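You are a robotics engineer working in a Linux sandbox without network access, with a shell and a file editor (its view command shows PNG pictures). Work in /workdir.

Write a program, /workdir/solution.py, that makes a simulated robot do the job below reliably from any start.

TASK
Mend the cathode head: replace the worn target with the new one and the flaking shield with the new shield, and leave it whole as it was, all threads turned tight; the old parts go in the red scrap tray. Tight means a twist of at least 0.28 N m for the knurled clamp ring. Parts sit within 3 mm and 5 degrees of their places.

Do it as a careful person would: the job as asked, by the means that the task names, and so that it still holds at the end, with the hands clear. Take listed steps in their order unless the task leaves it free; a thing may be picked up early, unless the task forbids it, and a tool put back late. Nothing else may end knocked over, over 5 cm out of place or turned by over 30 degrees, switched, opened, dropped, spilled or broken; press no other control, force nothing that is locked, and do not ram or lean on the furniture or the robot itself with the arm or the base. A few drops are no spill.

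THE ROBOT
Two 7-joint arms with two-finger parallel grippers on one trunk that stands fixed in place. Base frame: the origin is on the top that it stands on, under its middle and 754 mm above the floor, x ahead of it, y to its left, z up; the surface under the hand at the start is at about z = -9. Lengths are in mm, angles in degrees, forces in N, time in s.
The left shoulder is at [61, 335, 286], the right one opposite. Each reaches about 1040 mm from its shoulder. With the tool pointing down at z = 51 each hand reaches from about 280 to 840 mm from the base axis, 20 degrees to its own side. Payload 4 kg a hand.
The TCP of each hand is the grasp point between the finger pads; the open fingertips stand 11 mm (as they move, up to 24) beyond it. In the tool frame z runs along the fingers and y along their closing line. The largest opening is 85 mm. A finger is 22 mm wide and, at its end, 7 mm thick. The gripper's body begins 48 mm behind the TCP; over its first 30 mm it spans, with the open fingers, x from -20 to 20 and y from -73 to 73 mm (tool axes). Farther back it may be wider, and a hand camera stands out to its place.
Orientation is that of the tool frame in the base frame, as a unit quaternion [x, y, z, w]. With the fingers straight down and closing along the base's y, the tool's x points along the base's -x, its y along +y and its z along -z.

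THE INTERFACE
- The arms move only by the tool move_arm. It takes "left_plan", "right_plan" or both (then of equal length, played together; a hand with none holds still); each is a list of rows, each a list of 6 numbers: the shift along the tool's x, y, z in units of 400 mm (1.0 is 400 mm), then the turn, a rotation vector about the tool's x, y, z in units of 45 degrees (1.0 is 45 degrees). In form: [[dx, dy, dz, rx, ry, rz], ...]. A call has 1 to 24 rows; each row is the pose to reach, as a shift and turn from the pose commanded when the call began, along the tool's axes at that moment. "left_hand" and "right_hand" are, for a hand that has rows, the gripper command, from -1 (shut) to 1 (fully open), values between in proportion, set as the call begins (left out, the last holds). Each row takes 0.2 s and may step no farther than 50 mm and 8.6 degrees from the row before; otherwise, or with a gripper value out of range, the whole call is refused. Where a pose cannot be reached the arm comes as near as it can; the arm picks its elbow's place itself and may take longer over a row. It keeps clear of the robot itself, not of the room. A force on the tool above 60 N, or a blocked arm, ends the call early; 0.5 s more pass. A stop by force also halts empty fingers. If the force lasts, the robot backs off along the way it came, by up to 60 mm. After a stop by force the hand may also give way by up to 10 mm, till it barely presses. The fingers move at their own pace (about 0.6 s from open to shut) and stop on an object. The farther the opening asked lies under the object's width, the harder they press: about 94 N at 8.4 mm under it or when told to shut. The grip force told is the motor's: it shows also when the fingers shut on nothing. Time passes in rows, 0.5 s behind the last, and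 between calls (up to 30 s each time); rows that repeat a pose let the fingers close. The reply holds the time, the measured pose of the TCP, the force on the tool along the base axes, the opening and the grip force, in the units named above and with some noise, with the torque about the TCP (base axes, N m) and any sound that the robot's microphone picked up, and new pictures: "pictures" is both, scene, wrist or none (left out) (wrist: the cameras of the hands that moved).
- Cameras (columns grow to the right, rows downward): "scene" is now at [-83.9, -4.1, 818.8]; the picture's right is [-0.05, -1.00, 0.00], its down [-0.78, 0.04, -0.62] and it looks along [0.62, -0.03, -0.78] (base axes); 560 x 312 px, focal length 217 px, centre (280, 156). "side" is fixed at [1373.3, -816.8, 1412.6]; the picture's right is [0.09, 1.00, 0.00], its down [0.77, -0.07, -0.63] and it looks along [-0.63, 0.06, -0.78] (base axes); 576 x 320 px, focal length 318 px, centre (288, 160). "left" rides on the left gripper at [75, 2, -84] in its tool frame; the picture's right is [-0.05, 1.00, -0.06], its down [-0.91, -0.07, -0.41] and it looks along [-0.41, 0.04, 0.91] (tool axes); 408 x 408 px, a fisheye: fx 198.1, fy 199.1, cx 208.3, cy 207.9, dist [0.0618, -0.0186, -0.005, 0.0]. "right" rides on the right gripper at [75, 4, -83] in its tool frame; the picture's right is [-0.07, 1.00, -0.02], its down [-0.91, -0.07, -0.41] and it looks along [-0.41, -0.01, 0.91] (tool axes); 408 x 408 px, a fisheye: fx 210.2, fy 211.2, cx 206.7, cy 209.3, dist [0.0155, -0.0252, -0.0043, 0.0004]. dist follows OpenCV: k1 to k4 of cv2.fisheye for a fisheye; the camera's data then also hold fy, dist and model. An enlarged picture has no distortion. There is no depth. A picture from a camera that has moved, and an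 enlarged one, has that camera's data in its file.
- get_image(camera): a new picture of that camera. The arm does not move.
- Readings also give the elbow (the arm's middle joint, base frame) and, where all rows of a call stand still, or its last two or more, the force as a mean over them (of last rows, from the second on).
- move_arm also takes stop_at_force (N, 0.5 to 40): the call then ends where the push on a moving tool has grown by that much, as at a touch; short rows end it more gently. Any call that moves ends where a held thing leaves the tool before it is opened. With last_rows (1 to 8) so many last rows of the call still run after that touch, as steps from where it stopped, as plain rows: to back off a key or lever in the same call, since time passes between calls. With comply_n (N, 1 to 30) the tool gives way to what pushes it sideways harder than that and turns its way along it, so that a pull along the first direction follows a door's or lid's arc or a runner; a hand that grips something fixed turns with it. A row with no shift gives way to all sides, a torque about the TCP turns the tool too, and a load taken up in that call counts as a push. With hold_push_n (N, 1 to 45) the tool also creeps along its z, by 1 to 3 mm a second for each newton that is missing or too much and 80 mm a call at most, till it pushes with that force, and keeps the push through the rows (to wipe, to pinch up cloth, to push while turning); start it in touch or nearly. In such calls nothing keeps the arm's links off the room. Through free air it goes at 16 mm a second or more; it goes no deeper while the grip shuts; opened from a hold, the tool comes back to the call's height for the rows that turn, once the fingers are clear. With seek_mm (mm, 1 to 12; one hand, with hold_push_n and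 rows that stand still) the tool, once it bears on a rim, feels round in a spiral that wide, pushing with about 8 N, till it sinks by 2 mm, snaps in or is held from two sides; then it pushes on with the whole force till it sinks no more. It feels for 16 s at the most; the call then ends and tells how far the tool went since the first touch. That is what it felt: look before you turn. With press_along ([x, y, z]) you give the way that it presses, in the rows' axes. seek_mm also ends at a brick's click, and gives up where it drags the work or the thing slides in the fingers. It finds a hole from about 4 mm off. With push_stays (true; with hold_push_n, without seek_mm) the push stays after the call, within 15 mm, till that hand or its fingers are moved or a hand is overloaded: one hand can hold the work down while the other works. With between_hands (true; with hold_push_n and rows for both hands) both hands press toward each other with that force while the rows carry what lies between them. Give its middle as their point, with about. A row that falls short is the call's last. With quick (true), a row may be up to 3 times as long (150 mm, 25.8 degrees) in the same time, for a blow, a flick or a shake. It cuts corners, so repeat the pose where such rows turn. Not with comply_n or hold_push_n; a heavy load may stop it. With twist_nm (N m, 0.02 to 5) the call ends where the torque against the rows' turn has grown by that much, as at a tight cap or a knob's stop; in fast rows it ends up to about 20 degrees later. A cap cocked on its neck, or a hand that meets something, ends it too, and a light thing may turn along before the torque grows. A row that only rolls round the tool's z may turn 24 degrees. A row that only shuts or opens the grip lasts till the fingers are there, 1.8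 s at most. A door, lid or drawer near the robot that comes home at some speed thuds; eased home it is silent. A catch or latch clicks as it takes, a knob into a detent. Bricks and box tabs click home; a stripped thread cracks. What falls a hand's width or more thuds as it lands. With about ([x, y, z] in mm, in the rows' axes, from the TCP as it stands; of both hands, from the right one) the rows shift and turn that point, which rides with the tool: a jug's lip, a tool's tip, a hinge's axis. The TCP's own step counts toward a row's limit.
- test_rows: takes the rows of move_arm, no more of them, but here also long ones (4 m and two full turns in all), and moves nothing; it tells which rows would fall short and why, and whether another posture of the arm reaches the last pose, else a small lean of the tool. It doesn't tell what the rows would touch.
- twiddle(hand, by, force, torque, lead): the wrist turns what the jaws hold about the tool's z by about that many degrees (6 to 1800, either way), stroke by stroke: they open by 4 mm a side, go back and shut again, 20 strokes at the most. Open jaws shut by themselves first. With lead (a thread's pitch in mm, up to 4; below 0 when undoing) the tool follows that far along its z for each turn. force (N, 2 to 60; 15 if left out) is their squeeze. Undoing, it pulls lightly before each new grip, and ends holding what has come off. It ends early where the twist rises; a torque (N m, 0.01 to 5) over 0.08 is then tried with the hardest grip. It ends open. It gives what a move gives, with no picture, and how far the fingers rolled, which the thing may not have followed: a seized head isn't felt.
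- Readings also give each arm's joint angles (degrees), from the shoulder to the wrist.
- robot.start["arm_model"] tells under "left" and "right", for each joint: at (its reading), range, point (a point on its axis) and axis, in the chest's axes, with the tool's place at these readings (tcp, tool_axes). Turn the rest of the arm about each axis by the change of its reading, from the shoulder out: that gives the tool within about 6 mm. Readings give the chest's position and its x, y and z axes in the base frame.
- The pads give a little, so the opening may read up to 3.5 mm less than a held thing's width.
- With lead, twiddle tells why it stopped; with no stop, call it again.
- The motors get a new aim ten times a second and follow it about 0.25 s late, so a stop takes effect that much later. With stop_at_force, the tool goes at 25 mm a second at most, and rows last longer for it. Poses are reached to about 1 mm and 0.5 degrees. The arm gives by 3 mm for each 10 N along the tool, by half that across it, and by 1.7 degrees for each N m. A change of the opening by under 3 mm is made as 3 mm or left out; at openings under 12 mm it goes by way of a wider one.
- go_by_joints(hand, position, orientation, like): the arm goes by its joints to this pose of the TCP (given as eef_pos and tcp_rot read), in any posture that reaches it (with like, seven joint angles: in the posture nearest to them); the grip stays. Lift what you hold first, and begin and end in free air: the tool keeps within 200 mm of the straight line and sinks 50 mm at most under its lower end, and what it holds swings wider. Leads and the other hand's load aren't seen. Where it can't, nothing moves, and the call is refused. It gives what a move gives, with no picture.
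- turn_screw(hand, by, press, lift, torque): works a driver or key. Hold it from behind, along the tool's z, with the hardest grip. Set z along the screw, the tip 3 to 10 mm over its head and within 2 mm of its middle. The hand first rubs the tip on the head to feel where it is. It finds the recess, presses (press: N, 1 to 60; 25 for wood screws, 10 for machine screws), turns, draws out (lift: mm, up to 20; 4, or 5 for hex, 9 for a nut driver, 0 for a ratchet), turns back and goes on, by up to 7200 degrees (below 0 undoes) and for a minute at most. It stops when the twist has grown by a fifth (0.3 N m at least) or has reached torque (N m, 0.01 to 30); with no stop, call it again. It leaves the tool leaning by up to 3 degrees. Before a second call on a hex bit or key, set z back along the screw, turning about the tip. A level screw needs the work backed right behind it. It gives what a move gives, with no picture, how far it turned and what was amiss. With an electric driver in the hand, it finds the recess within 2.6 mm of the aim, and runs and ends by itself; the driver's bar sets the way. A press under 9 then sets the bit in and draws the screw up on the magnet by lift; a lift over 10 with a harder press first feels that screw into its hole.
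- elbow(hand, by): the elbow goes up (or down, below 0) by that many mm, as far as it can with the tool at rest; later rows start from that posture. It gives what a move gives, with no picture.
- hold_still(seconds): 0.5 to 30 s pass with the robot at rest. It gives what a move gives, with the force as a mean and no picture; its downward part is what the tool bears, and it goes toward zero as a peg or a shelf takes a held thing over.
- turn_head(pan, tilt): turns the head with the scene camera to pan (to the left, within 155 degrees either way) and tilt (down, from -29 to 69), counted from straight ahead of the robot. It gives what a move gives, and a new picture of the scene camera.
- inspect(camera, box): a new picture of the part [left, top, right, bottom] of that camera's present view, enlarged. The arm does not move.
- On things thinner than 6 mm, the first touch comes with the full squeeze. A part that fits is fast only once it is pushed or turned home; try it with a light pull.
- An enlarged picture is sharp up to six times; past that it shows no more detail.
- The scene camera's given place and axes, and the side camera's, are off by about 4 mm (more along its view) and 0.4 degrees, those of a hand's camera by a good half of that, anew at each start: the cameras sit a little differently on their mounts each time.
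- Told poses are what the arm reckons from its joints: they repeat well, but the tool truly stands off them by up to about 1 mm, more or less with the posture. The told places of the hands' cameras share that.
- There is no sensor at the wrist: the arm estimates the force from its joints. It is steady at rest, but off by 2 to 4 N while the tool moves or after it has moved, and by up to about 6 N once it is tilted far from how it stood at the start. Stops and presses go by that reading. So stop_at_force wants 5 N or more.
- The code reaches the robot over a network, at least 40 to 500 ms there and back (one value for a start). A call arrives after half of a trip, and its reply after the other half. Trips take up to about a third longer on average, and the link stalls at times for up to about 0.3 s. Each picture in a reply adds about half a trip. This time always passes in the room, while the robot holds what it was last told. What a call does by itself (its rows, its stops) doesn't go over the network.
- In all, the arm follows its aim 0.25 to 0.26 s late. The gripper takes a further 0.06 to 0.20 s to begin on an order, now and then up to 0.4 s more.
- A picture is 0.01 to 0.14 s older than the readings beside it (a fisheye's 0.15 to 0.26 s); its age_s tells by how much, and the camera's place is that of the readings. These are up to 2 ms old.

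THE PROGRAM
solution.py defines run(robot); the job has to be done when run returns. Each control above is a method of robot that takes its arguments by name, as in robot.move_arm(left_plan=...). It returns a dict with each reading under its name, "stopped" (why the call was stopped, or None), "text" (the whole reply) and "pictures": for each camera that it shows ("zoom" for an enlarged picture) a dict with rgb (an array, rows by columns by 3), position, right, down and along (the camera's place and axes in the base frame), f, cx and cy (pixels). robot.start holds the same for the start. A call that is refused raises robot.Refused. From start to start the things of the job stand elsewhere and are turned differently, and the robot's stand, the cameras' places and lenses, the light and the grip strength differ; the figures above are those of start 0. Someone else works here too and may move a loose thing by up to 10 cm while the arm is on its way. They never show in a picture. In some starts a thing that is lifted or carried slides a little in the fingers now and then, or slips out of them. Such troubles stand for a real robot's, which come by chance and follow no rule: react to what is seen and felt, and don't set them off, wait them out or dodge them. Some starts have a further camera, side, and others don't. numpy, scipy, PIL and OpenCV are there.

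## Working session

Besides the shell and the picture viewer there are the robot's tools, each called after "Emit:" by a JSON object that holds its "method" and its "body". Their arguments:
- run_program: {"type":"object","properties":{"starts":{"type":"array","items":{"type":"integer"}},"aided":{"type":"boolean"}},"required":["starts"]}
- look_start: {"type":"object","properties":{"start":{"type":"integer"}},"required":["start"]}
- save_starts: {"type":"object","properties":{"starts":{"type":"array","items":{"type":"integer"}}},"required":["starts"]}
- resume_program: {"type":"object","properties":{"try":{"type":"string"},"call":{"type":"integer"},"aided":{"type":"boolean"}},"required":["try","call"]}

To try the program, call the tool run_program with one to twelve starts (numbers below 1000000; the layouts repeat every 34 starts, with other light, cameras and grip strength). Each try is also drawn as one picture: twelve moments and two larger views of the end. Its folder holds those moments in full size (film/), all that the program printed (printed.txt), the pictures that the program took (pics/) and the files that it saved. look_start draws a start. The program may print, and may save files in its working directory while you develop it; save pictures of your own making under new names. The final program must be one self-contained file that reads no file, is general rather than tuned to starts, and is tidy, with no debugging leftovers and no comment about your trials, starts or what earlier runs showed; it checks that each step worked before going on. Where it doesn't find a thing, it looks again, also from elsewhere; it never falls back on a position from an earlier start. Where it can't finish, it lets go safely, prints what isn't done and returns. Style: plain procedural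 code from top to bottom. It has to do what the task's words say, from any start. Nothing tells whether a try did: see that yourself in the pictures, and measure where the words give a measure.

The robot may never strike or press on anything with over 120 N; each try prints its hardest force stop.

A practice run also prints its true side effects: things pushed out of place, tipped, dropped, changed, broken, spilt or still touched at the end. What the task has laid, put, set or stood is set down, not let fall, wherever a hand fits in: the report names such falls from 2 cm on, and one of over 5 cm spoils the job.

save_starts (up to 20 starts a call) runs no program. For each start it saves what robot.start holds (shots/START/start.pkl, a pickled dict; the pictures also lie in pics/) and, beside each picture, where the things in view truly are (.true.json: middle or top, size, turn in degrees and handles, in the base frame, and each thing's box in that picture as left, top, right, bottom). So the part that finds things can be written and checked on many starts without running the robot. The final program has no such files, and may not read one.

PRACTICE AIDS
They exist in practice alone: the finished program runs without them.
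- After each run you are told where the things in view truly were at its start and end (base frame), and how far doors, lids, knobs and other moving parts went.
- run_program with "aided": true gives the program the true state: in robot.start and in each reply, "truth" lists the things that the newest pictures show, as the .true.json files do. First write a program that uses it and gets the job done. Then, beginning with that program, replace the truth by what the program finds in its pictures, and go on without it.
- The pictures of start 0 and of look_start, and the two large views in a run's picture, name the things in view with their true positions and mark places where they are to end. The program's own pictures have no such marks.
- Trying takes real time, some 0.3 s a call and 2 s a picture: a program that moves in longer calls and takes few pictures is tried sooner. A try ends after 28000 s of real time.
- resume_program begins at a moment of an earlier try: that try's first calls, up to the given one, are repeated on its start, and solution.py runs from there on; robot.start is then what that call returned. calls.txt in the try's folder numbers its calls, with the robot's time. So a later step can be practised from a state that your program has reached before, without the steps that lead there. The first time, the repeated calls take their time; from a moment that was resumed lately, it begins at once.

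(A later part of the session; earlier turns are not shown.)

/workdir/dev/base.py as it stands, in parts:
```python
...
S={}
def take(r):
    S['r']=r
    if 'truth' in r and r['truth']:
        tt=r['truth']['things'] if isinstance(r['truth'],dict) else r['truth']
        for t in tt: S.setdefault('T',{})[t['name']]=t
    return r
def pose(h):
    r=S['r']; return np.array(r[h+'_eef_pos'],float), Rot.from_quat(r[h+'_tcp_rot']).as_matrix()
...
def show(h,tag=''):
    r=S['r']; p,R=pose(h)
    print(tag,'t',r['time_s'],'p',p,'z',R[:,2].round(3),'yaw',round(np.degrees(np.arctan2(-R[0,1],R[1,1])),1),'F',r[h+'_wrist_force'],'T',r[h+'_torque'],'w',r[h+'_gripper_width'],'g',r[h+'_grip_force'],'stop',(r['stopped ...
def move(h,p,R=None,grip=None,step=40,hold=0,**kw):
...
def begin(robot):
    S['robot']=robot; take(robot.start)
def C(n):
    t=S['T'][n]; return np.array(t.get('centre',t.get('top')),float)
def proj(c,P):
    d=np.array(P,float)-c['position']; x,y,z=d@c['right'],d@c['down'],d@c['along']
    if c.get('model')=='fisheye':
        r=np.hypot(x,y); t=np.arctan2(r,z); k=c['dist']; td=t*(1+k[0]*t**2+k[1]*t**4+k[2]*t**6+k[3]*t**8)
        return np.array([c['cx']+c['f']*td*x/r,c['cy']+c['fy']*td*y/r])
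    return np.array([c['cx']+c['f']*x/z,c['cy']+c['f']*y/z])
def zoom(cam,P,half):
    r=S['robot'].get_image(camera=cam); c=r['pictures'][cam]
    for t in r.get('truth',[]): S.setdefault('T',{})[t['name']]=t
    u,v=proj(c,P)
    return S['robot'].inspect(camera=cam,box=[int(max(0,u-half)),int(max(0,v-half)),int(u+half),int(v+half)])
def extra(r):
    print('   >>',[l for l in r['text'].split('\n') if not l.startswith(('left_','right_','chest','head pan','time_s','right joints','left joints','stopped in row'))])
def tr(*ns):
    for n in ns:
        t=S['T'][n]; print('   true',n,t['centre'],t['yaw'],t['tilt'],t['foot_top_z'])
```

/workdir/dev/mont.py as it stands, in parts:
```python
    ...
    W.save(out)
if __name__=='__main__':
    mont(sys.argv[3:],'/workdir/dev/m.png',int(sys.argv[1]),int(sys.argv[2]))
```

View /workdir/dev/m.png

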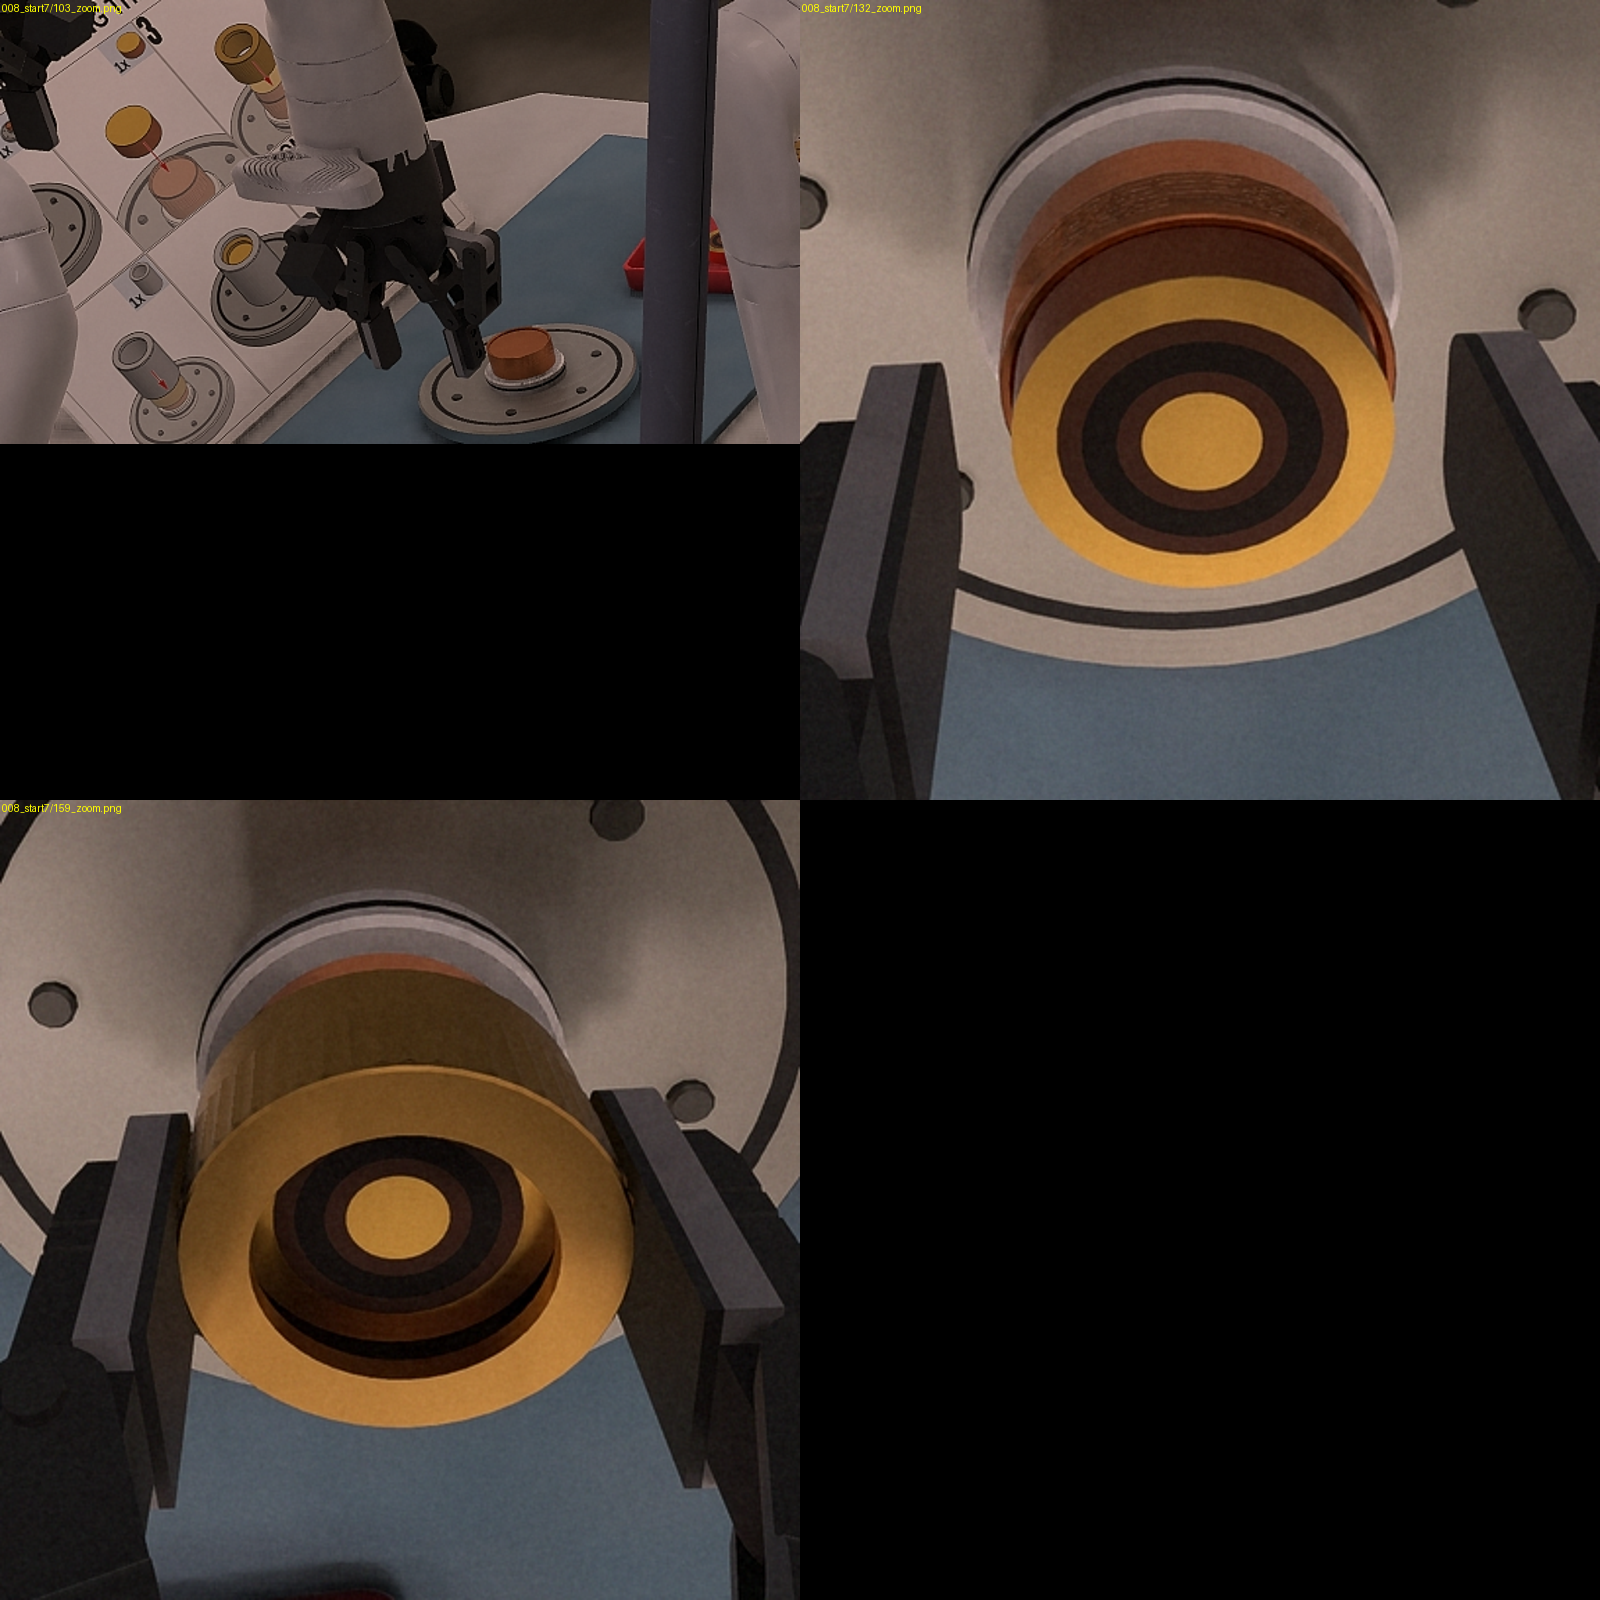

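```bash
cd /workdir; cat dev/base.py > solution.py; cat >> solution.py <<'E'
def run(robot):
    begin(robot)
    h='right'
    H=np.array([303,-362,23.]); Y=-90
    for i in range(5):
        r=take(robot.twiddle(hand=h,by=500,force=20,lead=1.5,torque=0.4)); show(h,'tw'); extra(r)
        zoom('side',[H[0],H[1],50],18); tr('knurled clamp ring','cathode head')
        if r['stopped']: break
    p,R=pose(h)
    move(h,p,grip=0,hold=4); show(h,'grip')
    for i in range(14):
        r=take(robot.move_arm(right_plan=[[0,0,0,0,0,1/45]]*3)); show(h,'roll')
    zoom('side',[H[0],H[1],50],18); tr('knurled clamp ring','cathode head')
E
```

```text
(no output)
```

Emit:
{"method": "resume_program", "body": {"try": "008_start7", "call": 129, "aided": true}}

```text
start 7: the program ran to its end; ended at 407 s after 26 calls; force stops 0; side effects: sputter ring is still touched; picture: runs/009_start7/film.png
truly, at the start (base frame, mm): cathode head middle [303.0, -362.0, 23.0], turned -74.0 degrees; new target middle [195.0, -245.0, 7.0], turned -95.0 degrees; knurled clamp ring middle [303.0, -362.0, 44.0], turned -74.0 degrees; new shield middle [183.0, -176.0, 24.0], turned 98.0 degrees; worn target middle [303.0, -362.0, 47.0], turned -74.0 degrees; flaking shield middle [303.0, -362.0, 38.0], turned -74.0 degrees; scrap tray top [252.0, -596.0, 6.0], turned 97.0 degrees; sputter leaflet middle [561.0, -389.0, 117.0], turned -91.0 degrees; sputter head kit board middle [303.0, -376.0, -2.0], turned -92.0 degrees; blue lab t-shirt middle [247.0, 122.0, 38.0], its own corners (two of the hem, then the upper outer ends) [[254.0, 28.0, -2.0], [228.0, 133.0, -4.0], [375.0, 39.0, 6.0], [186.0, 53.0, -5.0]], the middle of its top edge [281.0, 232.0, -1.0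], 12% lying open; red scrap tray middle [252.0, -596.0, 12.0], turned 97.0 degrees
truly, at the end (base frame, mm): cathode head middle [306.0, -361.0, 23.0], turned -121.0 degrees; new target middle [195.0, -245.0, 7.0], turned -95.0 degrees; knurled clamp ring middle [306.0, -361.0, 44.0], turned 19.0 degrees; new shield middle [183.0, -176.0, 24.0], turned 98.0 degrees; worn target middle [306.0, -361.0, 47.0], turned -179.0 degrees; flaking shield middle [253.0, -630.0, 28.0], turned -94.0 degrees; sputter head kit board middle [303.0, -376.0, -2.0], turned -92.0 degrees; red scrap tray middle [252.0, -596.0, 12.0], turned 97.0 degrees; sputter leaflet middle [561.0, -389.0, 117.0], turned -91.0 degrees; blue lab t-shirt middle [247.0, 122.0, 38.0], its own corners (two of the hem, then the upper outer ends) [[254.0, 28.0, -2.0], [228.0, 133.0, -4.0], [375.0, 39.0, 6.0], [186.0, 53.0, -5.0]], the middle of its top edge [281.0, 232.0, -1.0], 12% lying open
-1.   ] yaw 78.4 F [-0.6, -1.4, 0.5] T [0.25, 0.06, -0.07] w 72.0 g 0.1 stop the twist at the wrist rose to the torque asked for
   >> ['fingers rolled: 114.0', 'strokes: 3', 'stopped: the twist at the wrist rose to the torque asked for']
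   true knurled clamp ring [307.0, -362.0, 44.0] 31.0 0 [33.0, 55.0]
   true cathode head [307.0, -362.0, 23.0] -110.0 0 [2.0, 43.0]
grip t 386.6 p [ 305.5 -362.8   59.5] z [ 0.023  0.006 -1.   ] yaw 78.4 F [-0.4, -1.5, 0.9] T [0.28, 0.07, -0.09] w 48.9 g 87.2 stop 
roll t 388.0 p [ 305.5 -362.8   59.5] z [ 0.023  0.006 -1.   ] yaw 77.9 F [-0.8, -1.7, 1.3] T [0.23, 0.04, 0.21] w 48.9 g 86.8 stop 
roll t 389.4 p [ 305.5 -362.8   59.4] z [ 0.023  0.006 -1.   ] yaw 76.9 F [-1.2, -0.7, -0.6] T [0.08, -0.07, 0.26] w 48.9 g 87.0 stop 
roll t 390.8 p [ 305.5 -362.8   59.5] z [ 0.02   0.003 -1.   ] yaw 76.3 F [-1.0, -0.9, -0.3] T [0.12, -0.02, 0.39] w 48.9 g 87.2 stop 
roll t 392.2 p [ 305.7 -363.1   59.5] z [ 0.021  0.006 -1.   ] yaw 75.0 F [-1.0, 0.3, 3.3] T [-0.12, 0.03, 0.42] w 48.9 g 86.4 stop 
roll t 393.6 p [ 305.6 -363.1   59.5] z [ 0.019  0.005 -1.   ] yaw 74.5 F [-2.1, 0.3, 0.5] T [-0.09, -0.22, 0.44] w 48.9 g 86.6 stop 
roll t 395.0 p [ 306.4 -363.7   59.4] z [ 0.02   0.007 -1.   ] yaw 73.3 F [-1.4, -4.5, 1.1] T [0.15, 0.17, 0.43] w 48.9 g 86.5 stop 
roll t 396.4 p [ 306.3 -363.3   59.4] z [ 0.018  0.006 -1.   ] yaw 72.4 F [0.2, -3.1, 1.1] T [0.0, 0.1, 0.53] w 48.9 g 86.1 stop 
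roll t 397.9 p [ 306.  -363.4   59.4] z [ 0.02   0.007 -1.   ] yaw 71.3 F [-2.0, -3.0, -0.1] T [0.0, 0.1, 0.47] w 48.9 g 86.7 stop 
roll t 399.3 p [ 305.6 -363.3   59.5] z [ 0.017  0.004 -1.   ] yaw 70.3 F [-0.7, -3.8, 3.6] T [0.27, 0.32, 0.45] w 48.9 g 86.6 stop 
roll t 400.7 p [ 305.3 -363.3   59.5] z [ 0.015  0.006 -1.   ] yaw 69.5 F [-0.7, -2.9, 4.7] T [0.19, 0.35, 0.55] w 48.9 g 86.0 stop 
roll t 402.1 p [ 305.  -363.5   59.3] z [ 0.015  0.003 -1.   ] yaw 68.5 F [-1.0, -3.3, 3.1] T [0.34, 0.23, 0.47] w 48.9 g 86.9 stop 
roll t 403.5 p [ 304.8 -363.3   59.3] z [ 0.014  0.004 -1.   ] yaw 67.4 F [-1.4, -5.4, 1.9] T [0.3, 0.33, 0.51] w 48.9 g 86.2 stop 
roll t 404.9 p [ 304.7 -363.1   59.3] z [ 0.013  0.002 -1.   ] yaw 66.6 F [-2.8, -4.7, 2.6] T [0.4, 0.21, 0.48] w 48.9 g 86.0 stop 
roll t 406.3 p [ 305.  -362.6   59.2] z [ 0.014  0.004 -1.   ] yaw 65.3 F [-2.9, -3.8, 2.5] T [0.61, 0.02, 0.33] w 48.9 g 86.7 stop 
   true knurled clamp ring [306.0, -361.0, 44.0] 19.0 0 [33.0, 55.0]
   true cathode head [306.0, -361.0, 23.0] -121.0 0 [2.0, 43.0]
```

```bash
cd /workdir; head -12 runs/009_start7/printed.txt | cut -c1-190
```

```text
tw t 316.0 p [ 303.6 -361.6   60. ] z [ 0.01   0.008 -1.   ] yaw 130.2 F [-1.4, -0.7, -1.1] T [0.2, -0.12, -0.18] w 72.9 g 0.1 stop 
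   >> ['fingers rolled: 500.0', 'strokes: 4']
   true knurled clamp ring [304.0, -361.0, 46.0] -35.0 0 [35.0, 57.0]
   true cathode head [304.0, -361.0, 23.0] -74.0 0 [2.0, 43.0]
tw t 355.1 p [ 303.9 -360.7   58.6] z [ 0.009  0.011 -1.   ] yaw -10.3 F [-1.5, -1.3, -0.5] T [0.16, 0.01, -0.28] w 72.9 g 0.0 stop 
   >> ['fingers rolled: 500.0', 'strokes: 4']
   true knurled clamp ring [304.0, -361.0, 45.0] -177.0 0 [34.0, 55.0]
   true cathode head [304.0, -361.0, 23.0] -74.0 0 [2.0, 43.0]
tw t 383.5 p [ 305.5 -362.8   59.4] z [ 0.023  0.006 -1.   ] yaw 78.4 F [-0.6, -1.4, 0.5] T [0.25, 0.06, -0.07] w 72.0 g 0.1 stop the twist at the wrist rose to the torque asked for
   >> ['fingers rolled: 114.0', 'strokes: 3', 'stopped: the twist at the wrist rose to the torque asked for']
   true knurled clamp ring [307.0, -362.0, 44.0] 31.0 0 [33.0, 55.0]
   true cathode head [307.0, -362.0, 23.0] -110.0 0 [2.0, 43.0]
```

```bash
cd /workdir; tail -3 runs/009_start7/calls.txt; cat dev/base.py > solution.py; cat >> solution.py <<'E'
def tt():
    take2=S['robot'].get_image(camera='side')
    for t in take2['truth']: S.setdefault('T',{})[t['name']]=t
    a,b=S['T']['knurled clamp ring'],S['T']['cathode head']
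    print('   ring',a['centre'],a['yaw'],'head',b['centre'],b['yaw'],'rel',(a['yaw']-b['yaw'])%360)
def run(robot):
    begin(robot)
    h='right'
    for tw in [0.4,0.3,0.3]:
        r=take(robot.move_arm(right_plan=[[0,0,0,0,0,max(0,i-4)*1.5/45] for i in range(24)],hold_push_n=25,twist_nm=tw)); show(h,'tight'); extra(r); tt()
    for k in range(3):
        r=take(robot.move_arm(right_plan=[[0,0,0,0,0,min(8,max(0,i-4)*2)/45] for i in range(12)],hold_push_n=35,push_stays=True)); show(h,'more'); extra(r); tt()
    for k in range(4):
        r=take(robot.move_arm(right_plan=[[0,0,0,0,0,-min(10,max(0,i-2)*2)/45] for i in range(10)],hold_push_n=35,push_stays=True)); show(h,'undo'); extra(r); tt()
E
```

```text
153 406.3 s move_arm
154 406.6 s get_image
155 407.1 s inspect
```

Emit:
{"method": "resume_program", "body": {"try": "009_start7", "call": 153, "aided": true}}

```text
start 7: the program ran to its end; ended at 439 s after 20 calls; force stops 0; side effects: sputter ring is still touched; picture: runs/010_start7/film.png
truly, at the start (base frame, mm): cathode head middle [303.0, -362.0, 23.0], turned -74.0 degrees; new target middle [195.0, -245.0, 7.0], turned -95.0 degrees; knurled clamp ring middle [303.0, -362.0, 44.0], turned -74.0 degrees; new shield middle [183.0, -176.0, 24.0], turned 98.0 degrees; worn target middle [303.0, -362.0, 47.0], turned -74.0 degrees; flaking shield middle [303.0, -362.0, 38.0], turned -74.0 degrees; scrap tray top [252.0, -596.0, 6.0], turned 97.0 degrees; sputter leaflet middle [561.0, -389.0, 117.0], turned -91.0 degrees; sputter head kit board middle [303.0, -376.0, -2.0], turned -92.0 degrees; blue lab t-shirt middle [247.0, 122.0, 38.0], its own corners (two of the hem, then the upper outer ends) [[254.0, 28.0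, -2.0], [228.0, 133.0, -4.0], [375.0, 39.0, 6.0], [186.0, 53.0, -5.0]], the middle of its top edge [281.0, 232.0, -1.0], 12% lying open; red scrap tray middle [252.0, -596.0, 12.0], turned 97.0 degrees
truly, at the end (base frame, mm): cathode head middle [306.0, -361.0, 23.0], turned -121.0 degrees; new target middle [195.0, -245.0, 7.0], turned -95.0 degrees; knurled clamp ring middle [306.0, -361.0, 44.0], turned 56.0 degrees; new shield middle [184.0, -176.0, 24.0], turned 98.0 degrees; worn target middle [305.0, -361.0, 47.0], turned -179.0 degrees; flaking shield middle [253.0, -630.0, 28.0], turned -94.0 degrees; sputter head kit board middle [303.0, -376.0, -2.0], turned -92.0 degrees; red scrap tray middle [252.0, -596.0, 12.0], turned 97.0 degrees; sputter leaflet middle [561.0, -389.0, 117.0], turned -91.0 degrees; blue lab t-shirt middle [247.0, 122.0, 38.0], its own corners (two of the hem, then the upper outer ends) [[254.0, 28.0, -2.0], [228.0, 133.0, -4.0], [375.0, 39.0, 6.0], [186.0, 53.0, -5.0]], the middle of its top edge [281.0, 232.0, -1.0], 12% lying open
tight t 408.6 p [ 304.5 -362.7   59. ] z [ 0.017  0.011 -1.   ] yaw 64.3 F [0.2, -1.1, 1.1] T [0.31, -0.03, -0.2] w 48.9 g 86.2 stop stopped in row 8 (right hand): the torque grew by the amount asked; th
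   >> []
   ring [306.0, -361.0, 44.0] 19.0 head [306.0, -361.0, 23.0] -121.0 rel 140.0
tight t 411.3 p [ 304.5 -362.8   59. ] z [ 0.016  0.012 -1.   ] yaw 64.3 F [-0.2, -0.3, 0.1] T [0.31, -0.07, -0.08] w 48.9 g 86.6 stop stopped in row 8 (right hand): the torque grew by the amount asked; th
   >> []
   ring [306.0, -361.0, 44.0] 19.0 head [306.0, -361.0, 23.0] -121.0 rel 140.0
tight t 413.9 p [ 304.5 -362.8   59. ] z [ 0.013  0.013 -1.   ] yaw 64.3 F [-0.5, -0.2, -0.7] T [0.22, -0.16, 0.0] w 48.9 g 86.6 stop stopped in row 7 (right hand): the torque grew by the amount asked; th
   >> []
   ring [306.0, -361.0, 44.0] 19.0 head [306.0, -361.0, 23.0] -121.0 rel 140.0
more t 417.6 p [ 304.8 -363.    56.1] z [ 0.016  0.02  -1.   ] yaw 57.6 F [-4.2, -0.4, 35.4] T [0.36, 0.0, 0.53] w 48.9 g 87.4 stop 
   >> []
   ring [306.0, -361.0, 44.0] 19.0 head [306.0, -361.0, 23.0] -121.0 rel 140.0
more t 421.2 p [ 304.6 -362.4   52.7] z [ 0.019  0.017 -1.   ] yaw 48.9 F [-4.1, 0.0, 35.5] T [0.49, -0.1, 0.28] w 48.9 g 85.9 stop 
   >> []
   ring [306.0, -361.0, 44.0] 19.0 head [306.0, -361.0, 23.0] -121.0 rel 140.0
more t 424.9 p [ 304.8 -362.    49.8] z [ 0.021  0.017 -1.   ] yaw 41.9 F [-2.2, 0.2, 33.6] T [0.33, 0.22, 0.87] w 48.9 g 84.7 stop 
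   >> []
   ring [306.0, -361.0, 44.0] 19.0 head [306.0, -361.0, 23.0] -121.0 rel 140.0
undo t 428.2 p [ 304.8 -362.1   48.8] z [ 0.021  0.021 -1.   ] yaw 49.5 F [-2.2, 0.7, 30.9] T [0.27, 0.23, -0.19] w 48.9 g 84.4 stop 
   >> []
   ring [306.0, -361.0, 44.0] 26.0 head [306.0, -361.0, 23.0] -121.0 rel 147.0
undo t 431.4 p [ 304.9 -362.2   48.7] z [ 0.018  0.022 -1.   ] yaw 59.6 F [-1.4, 0.8, 35.0] T [0.35, 0.5, -0.03] w 48.9 g 84.6 stop 
   >> []
   ring [306.0, -361.0, 44.0] 36.0 head [306.0, -361.0, 23.0] -121.0 rel 157.0
undo t 434.7 p [ 305.1 -362.3   48.6] z [ 0.014  0.022 -1.   ] yaw 70.0 F [-1.7, -0.2, 31.4] T [0.48, 0.35, -0.05] w 48.9 g 84.1 stop 
   >> []
   ring [306.0, -361.0, 44.0] 46.0 head [306.0, -361.0, 23.0] -121.0 rel 167.0
undo t 438.0 p [ 305.2 -362.3   48.5] z [ 0.012  0.023 -1.   ] yaw 80.0 F [-1.2, 1.2, 34.5] T [0.34, 0.4, -0.16] w 48.9 g 84.0 stop 
   >> []
   ring [306.0, -361.0, 44.0] 56.0 head [306.0, -361.0, 23.0] -121.0 rel 177.0
```

```bash
cd /workdir; cat > dev/geo.py <<'E'
import numpy as np, cv2, json, glob
from PIL import Image
from scipy.spatial.transform import Rotation as Rot
from scipy.optimize import least_squares
def load(f):
    c=json.load(open(f.replace('.png','.json')))
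    c={k:(np.array(v,float) if isinstance(v,list) else v) for k,v in c.items()}
    c['rgb']=np.array(Image.open(f).convert('RGB'))
    R=np.c_[c['right'],c['down'],c['along']]; u,_,vt=np.linalg.svd(R); c['R']=u@vt; c['p']=c['position']; c['name']=f
    c['img']=cv2.GaussianBlur(c['rgb'].astype(np.float32),(0,0),0.8)
    return c
def proj(c,P):
    q=(P-c['p'])@c['R']; return q[...,:2]/q[...,2:]*c['f']+[c['cx'],c['cy']]
def rays(c,uv):
    return np.concatenate([(uv-[c['cx'],c['cy']])/c['f'],np.ones(uv.shape[:-1]+(1,))],-1)@c['R'].T
def samp(c,uv):
    return cv2.remap(c['img'],uv[...,0].astype(np.float32),uv[...,1].astype(np.float32),cv2.INTER_CUBIC,borderValue=(np.nan,)*3)
def polar(c,C,z,rs,n=180):
    a=np.arange(n)*2*np.pi/n
    P=np.zeros((n,len(rs),3)); P[...,0]=C[0]+np.cos(a)[:,None]*rs; P[...,1]=C[1]+np.sin(a)[:,None]*rs; P[...,2]=z
    uv=proj(c,P); return samp(c,uv),uv
def edges(c,C,z,r,w,sign=0):
    rs=np.linspace(r-w,r+w,61); I,uv=polar(c,C,z,rs)
    g=I[:,2:]-I[:,:-2]; m=np.linalg.norm(g,axis=2) if sign==0 else sign*g.sum(2)
    ok=np.isfinite(m).all(1); m=np.nan_to_num(m); m=cv2.GaussianBlur(m,(9,1),0); k=m.argmax(1); ok&=(k>1)&(k<57)
    return uv[np.arange(len(k)),k+1][ok]
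def corr(c,x):
    d=dict(c); d['p']=c['p']+c['R']@x[:3]; d['R']=c['R']@Rot.from_rotvec(x[3:6],degrees=True).as_matrix(); d['f']=c['f']*(1+x[6]/100); return d
def res(c,uv,C,z,r):
    d=rays(c,uv); t=(z-c['p'][2])/d[:,2]; P=c['p']+d*t[:,None]; return np.hypot(P[:,0]-C[0],P[:,1]-C[1])-r
if __name__=='__main__':
    fs=[f'runs/003_start7/pics/{k}_zoom.png' for k in ['003','005','007','010','012']]+['runs/004_start7/pics/018_zoom.png']+[f'runs/007_start7/pics/{k}_zoom.png' for k in ['066']]
    cs=[load(f) for f in fs]
    x=np.r_[np.zeros(7),303,-362,16,62.5,58.5]
    for w in [6,4,2,1]:
        E=[(c,k,edges(corr(c,x),x[7:9],x[9],x[10+k],w,1-2*k)) for c in cs for k in (0,1)]
        f=lambda x:np.r_[np.concatenate([res(corr(c,x),uv,x[7:9],x[9],x[10+k]) for c,k,uv in E]),x[:3]/2,x[3:6]*3,x[6]*5,(x[9]-16)*2]
        x=least_squares(f,x,loss='soft_l1',f_scale=.2).x
        print(x.round(2),[round(float(np.median(abs(res(corr(c,x),uv,x[7:9],x[9],x[10+k])))),2) for c,k,uv in E])
    np.save('dev/x7.npy',x)
E
python3 dev/geo.py
```

```text
[-2.6500e+00 -5.0000e-02 -3.7300e+00 -2.0000e-02  1.4000e-01  3.4000e-01
 -2.5000e-01  3.0173e+02 -3.6282e+02  1.7070e+01  6.2160e+01  5.8770e+01] [0.1, 0.06, 0.13, 0.14, 0.11, 0.12, 0.19, 0.18, 0.11, 0.1, 0.11, 0.14, 0.42, 0.35]
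[-2.7100e+00 -8.0000e-02 -3.7200e+00 -2.0000e-02  1.4000e-01  3.4000e-01
 -2.6000e-01  3.0173e+02 -3.6287e+02  1.6950e+01  6.2190e+01  5.8810e+01] [0.14, 0.12, 0.13, 0.13, 0.11, 0.11, 0.15, 0.15, 0.12, 0.12, 0.14, 0.14, 0.4, 0.27]
[-2.6800e+00 -1.7000e-01 -3.5600e+00 -3.0000e-02  1.3000e-01  3.2000e-01
 -1.9000e-01  3.0180e+02 -3.6291e+02  1.6630e+01  6.2200e+01  5.8820e+01] [0.16, 0.15, 0.13, 0.13, 0.07, 0.08, 0.17, 0.2, 0.14, 0.14, 0.17, 0.16, 0.32, 0.25]
[-2.6500e+00 -2.7000e-01 -3.5000e+00 -4.0000e-02  1.3000e-01  3.3000e-01
 -1.6000e-01  3.0180e+02 -3.6286e+02  1.6510e+01  6.2190e+01  5.8810e+01] [0.21, 0.17, 0.13, 0.14, 0.08, 0.09, 0.17, 0.2, 0.15, 0.14, 0.17, 0.18, 0.25, 0.22]
```

```bash
cd /workdir; mkdir -p src; cat > src/a_motion.py <<'E'
import cv2
import numpy as np
from scipy.optimize import least_squares
from scipy.spatial.transform import Rotation

UP = np.array([0.0, 0.0, 1.0])
HANDS = ("left", "right")
WRIST = 309.5
REACH = (246.0, 731.0)
PARK_Z, HIGH_Z = 480.0, 380.0

W = {}


class Stuck(Exception):
    pass


def unit(v):
    return v / np.linalg.norm(v)


def flat(v):
    return np.array([v[0], v[1], 0.0])


def apart(a, b):
    return float(np.hypot(a[0] - b[0], a[1] - b[1]))


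def heading(degrees):
    return np.array([np.cos(np.radians(degrees)), np.sin(np.radians(degrees)), 0.0])


def bearing(v):
    return float(np.degrees(np.arctan2(v[1], v[0])))


def wrap(degrees):
    return (degrees + 180.0) % 360.0 - 180.0


def angle(a, b):
    return float(np.degrees(np.arccos(np.clip(a @ b, -1.0, 1.0))))


def turn(vector):
    return cv2.Rodrigues(np.radians(np.asarray(vector, float)))[0]


def turn_of(matrix):
    return Rotation.from_matrix(matrix).as_rotvec(degrees=True)


def swing(a, b):
    """The shortest turn, as a rotation vector, that takes direction a to direction b."""
    axis = np.cross(a, b)
    size = np.linalg.norm(axis)
    return (axis / size if size > 1e-9 else heading(0)) * angle(a, b)


def frame(azimuth, lean=0.0):
    """Tool axes: fingers down, camera toward azimuth, fingers leaning toward the camera's side."""
    x = heading(azimuth)
    return np.column_stack([x, np.cross(-UP, x), -UP]) @ turn([0, lean, 0])


def lean_and_azimuth(R):
    lean = swing(-UP, R[:, 2])
    return lean, bearing(turn(-lean) @ R[:, 0])


def pose(hand):
    reply = W["reply"]
    return np.array(reply[hand + "_eef_pos"], float), Rotation.from_quat(reply[hand + "_tcp_rot"]).as_matrix()


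def opening(hand):
    return float(W["reply"][hand + "_gripper_width"])


def tip(width):
    """How far the fingertips stand beyond the TCP at this opening."""
    return float(np.interp(width, [0, 20, 37, 50, 60, 72, 85], [24, 24, 22.8, 20.8, 18.9, 15.6, 10.8]))


def shoulder(hand):
    return W["shoulder"][hand]


def to_wrist(hand, p, R):
    return p - WRIST * R[:, 2] - shoulder(hand)


def roll_of(hand, p, R):
    return wrap(lean_and_azimuth(R)[1] - bearing(to_wrist(hand, p, R)))


def within_reach(hand, p, R):
    """R, leaned as little as is needed for the arm to reach p."""
    for _ in range(120):
        arm = to_wrist(hand, p, R)
        length = np.linalg.norm(arm)
        if REACH[0] <= length <= REACH[1]:
            break
        R = turn(np.cross(unit(flat(arm)), UP) * (0.5 if length > REACH[1] else -0.5)) @ R
    return R


def note(reply):
    W["reply"] = reply
    return reply


def play(hand, poses, width=None, **options):
    """Runs the poses as rows, and keeps track of the commanded pose. Tells why it stopped, or None."""
    for first in range(0, len(poses), 24):
        part = poses[first:first + 24]
        p0, R0 = W["aim"][hand]
        order = {hand + "_plan": [np.r_[R0.T @ (p - p0) / 400, turn_of(R0.T @ R) / 45].tolist() for p, R in part]}
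        if width is not None and first == 0:
            order[hand + "_hand"] = float(np.clip(width / 42.5 - 1, -1, 1))
        reply = note(W["robot"].move_arm(**order, **options))
        (p, R), (p1, R1) = pose(hand), part[-1]
        arrived = np.linalg.norm(p - p1) < 3 and np.linalg.norm(turn_of(R.T @ R1)) < 2
        W["aim"][hand] = (p1, R1) if arrived and not reply["stopped"] else (p, R)
        if reply["stopped"]:
            return reply["stopped"]
    return None


def line(hand, p1, R1, step, start=None):
    """Poses along a straight line, rolling the way that keeps the wrist off its stops."""
    p0, R0 = start or W["aim"][hand]
    (lean0, azimuth0), (lean1, azimuth1) = lean_and_azimuth(R0), lean_and_azimuth(R1)
    sweep = wrap(bearing(to_wrist(hand, p1, R1)) - bearing(to_wrist(hand, p0, R0)))
    spin = sweep + roll_of(hand, p1, R1) - roll_of(hand, p0, R0)
    count = int(max(np.linalg.norm(p1 - p0) / step, np.hypot(spin, np.linalg.norm(lean1 - lean0)) / 6.5)) + 1
    poses = []
    for t in np.arange(1, count + 1) / count:
        p = p0 + t * (p1 - p0)
        poses.append((p, within_reach(hand, p, turn(lean0 + t * (lean1 - lean0)) @ frame(azimuth0 + t * spin))))
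    return poses


def go(hand, p, R=None, step=35.0, width=None, **options):
    return play(hand, line(hand, np.asarray(p, float), W["aim"][hand][1] if R is None else R, step), width, **options)


def high_over(hand, p):
    out = flat(p - shoulder(hand))
    return flat(shoulder(hand)) + unit(out) * np.clip(np.linalg.norm(out), 280, 590) + HIGH_Z * UP


def park(hand):
    if hand in W["parked"]:
        return
    go(hand, high_over(hand, pose(hand)[0]))
    outward = 35.0 if hand == "left" else -35.0
    p, R = flat(shoulder(hand)) + 330 * heading(outward) + PARK_Z * UP, frame(outward)
    try:
        note(W["robot"].go_by_joints(hand=hand, position=p.tolist(), like=[-35, 4, 0, 70, 0, 106, 0],
                                     orientation=Rotation.from_matrix(R).as_quat().tolist()))
        W["aim"][hand] = (p, R) if np.linalg.norm(pose(hand)[0] - p) < 3 else pose(hand)
    except W["robot"].Refused as e:
        print('refused',e)
        go(hand, p, R)
    W["parked"].add(hand)


def begin(robot):
    W.clear()
    start = robot.start
    W.update(robot=robot, reply=start, parked=set(), lens={}, mount={}, shoulder={}, aim={})
    for hand in HANDS:
        p, R = W["aim"][hand] = pose(hand)
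        joints = np.array(start["arm_model"][hand]["point"], float)
        W["shoulder"][hand] = np.array(start["chest position"], float) + flat(joints[0]) + joints[1][2] * UP
        lens = W["lens"][hand] = start["pictures"][hand]
        W["mount"][hand] = (R.T @ (lens["position"] - p), R.T @ axes_of(lens))


def axes_of(picture):
    u, _, v = np.linalg.svd(np.column_stack([picture["right"], picture["down"], picture["along"]]))
    return u @ v


def fisheye(lens, q):
    side = np.hypot(q[..., 0], q[..., 1]) + 1e-9
    off = np.arctan2(side, q[..., 2])
    bent = off * np.polyval(np.r_[lens["dist"][::-1], 1.0], off ** 2) / side
    return np.stack([lens["cx"] + lens["f"] * bent * q[..., 0], lens["cy"] + lens["fy"] * bent * q[..., 1]], -1)


def close_up(hand, point, radius):
    """An enlarged picture from a hand's camera of the ball of this radius round the point."""
    p, R = pose(hand)
    offset, axes = W["mount"][hand]
    lens = W["lens"][hand]
    q = (point - p - R @ offset) @ R @ axes
    size = lens["rgb"].shape[0]
    half = np.clip(lens["f"] * np.arctan2(radius, np.linalg.norm(q)), 34, 135)
    u, v = np.clip(fisheye(lens, q), half, size - half)
    reply = W["robot"].inspect(camera=hand, box=[int(u - half), int(v - half), int(u + half), int(v + half)])
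    return reply
E
cat > dev/collect1.py <<'E'
import pickle
def show(h,tag=''):
    r=W['reply']; p,R=pose(h); a=W['aim'][h]
    print(tag,'t',r['time_s'],'p',p,'err',(p-a[0]).round(1),turn_of(a[1].T@R).round(1),'F',r[h+'_wrist_force'],'T',r[h+'_torque'][2],'j',[int(j) for j in r[h+'_joint angles']],(r['stopped'] or '')[:60])
def run(robot):
    begin(robot)
    T={t['name']:t for t in robot.start['truth']}
    D=[]
    def keep(tag,h,r):
        for t in r.get('truth',[]): T[t['name']]=t
        for k,pic in r['pictures'].items():
            d=dict(pic); d['rgb']=cv2.imencode('.png',d['rgb'])[1]
            D.append(dict(tag=tag,hand=h,pic=d,pose=pose(h) if h in HANDS else None,truth=dict(T)))
    for h in HANDS: park(h); show(h,'park')
    r=note(robot.turn_head(pan=-8,tilt=56)); keep('scene','scene',r)
    for box in [[160,50,400,184],[80,130,320,264],[260,100,500,234]]:
        keep('tile','scene',robot.inspect(camera='scene',box=box))
    H=np.array(T['cathode head']['centre']); H[2]=T['flaking shield']['foot_top_z'][0]
    h=min(HANDS,key=lambda h:abs(apart(H,shoulder(h))-500))
    az=bearing(H-shoulder(h)); out=heading(az)
    go(h,high_over(h,H),frame(az)); show(h,'high')
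    for d,z,roll,lean in [(-70,220,0,0),(-20,95,110,0),(-20,95,-110,0),(-20,95,0,0),(-40,85,0,45)]:
        go(h,H+d*out+z*UP,frame(az+roll,lean)); show(h,'view')
        keep('head',h,close_up(h,H,95))
    go(h,H-49*out+95*UP,frame(az+90),width=0)
    go(h,H-49*out+45*UP,frame(az+90))
    go(h,H-49*out+10*UP,frame(az+90),step=2,stop_at_force=6); show(h,'touch')
    D.append(dict(tag='touch',pose=pose(h)))
    go(h,H-49*out+120*UP,frame(az+90))
    for n in ['new target','new shield']:
        P=np.array(T[n]['centre']); az=bearing(P-shoulder(h))
        go(h,P+125*UP-20*heading(az),frame(az),width=85); show(h,n)
        keep(n,h,close_up(h,P,150))
        keep(n+' near',h,close_up(h,P,55))
    P=np.array(T['scrap tray']['top']); az=bearing(P-shoulder(h))
    go(h,P+150*UP-90*heading(az),frame(az)); show(h,'tray')
    keep('tray',h,close_up(h,P,150))
    pickle.dump(D,open('data.pkl','wb'))
E
cat src/a_motion.py dev/collect1.py > solution.py
```

```text
(no output)
```

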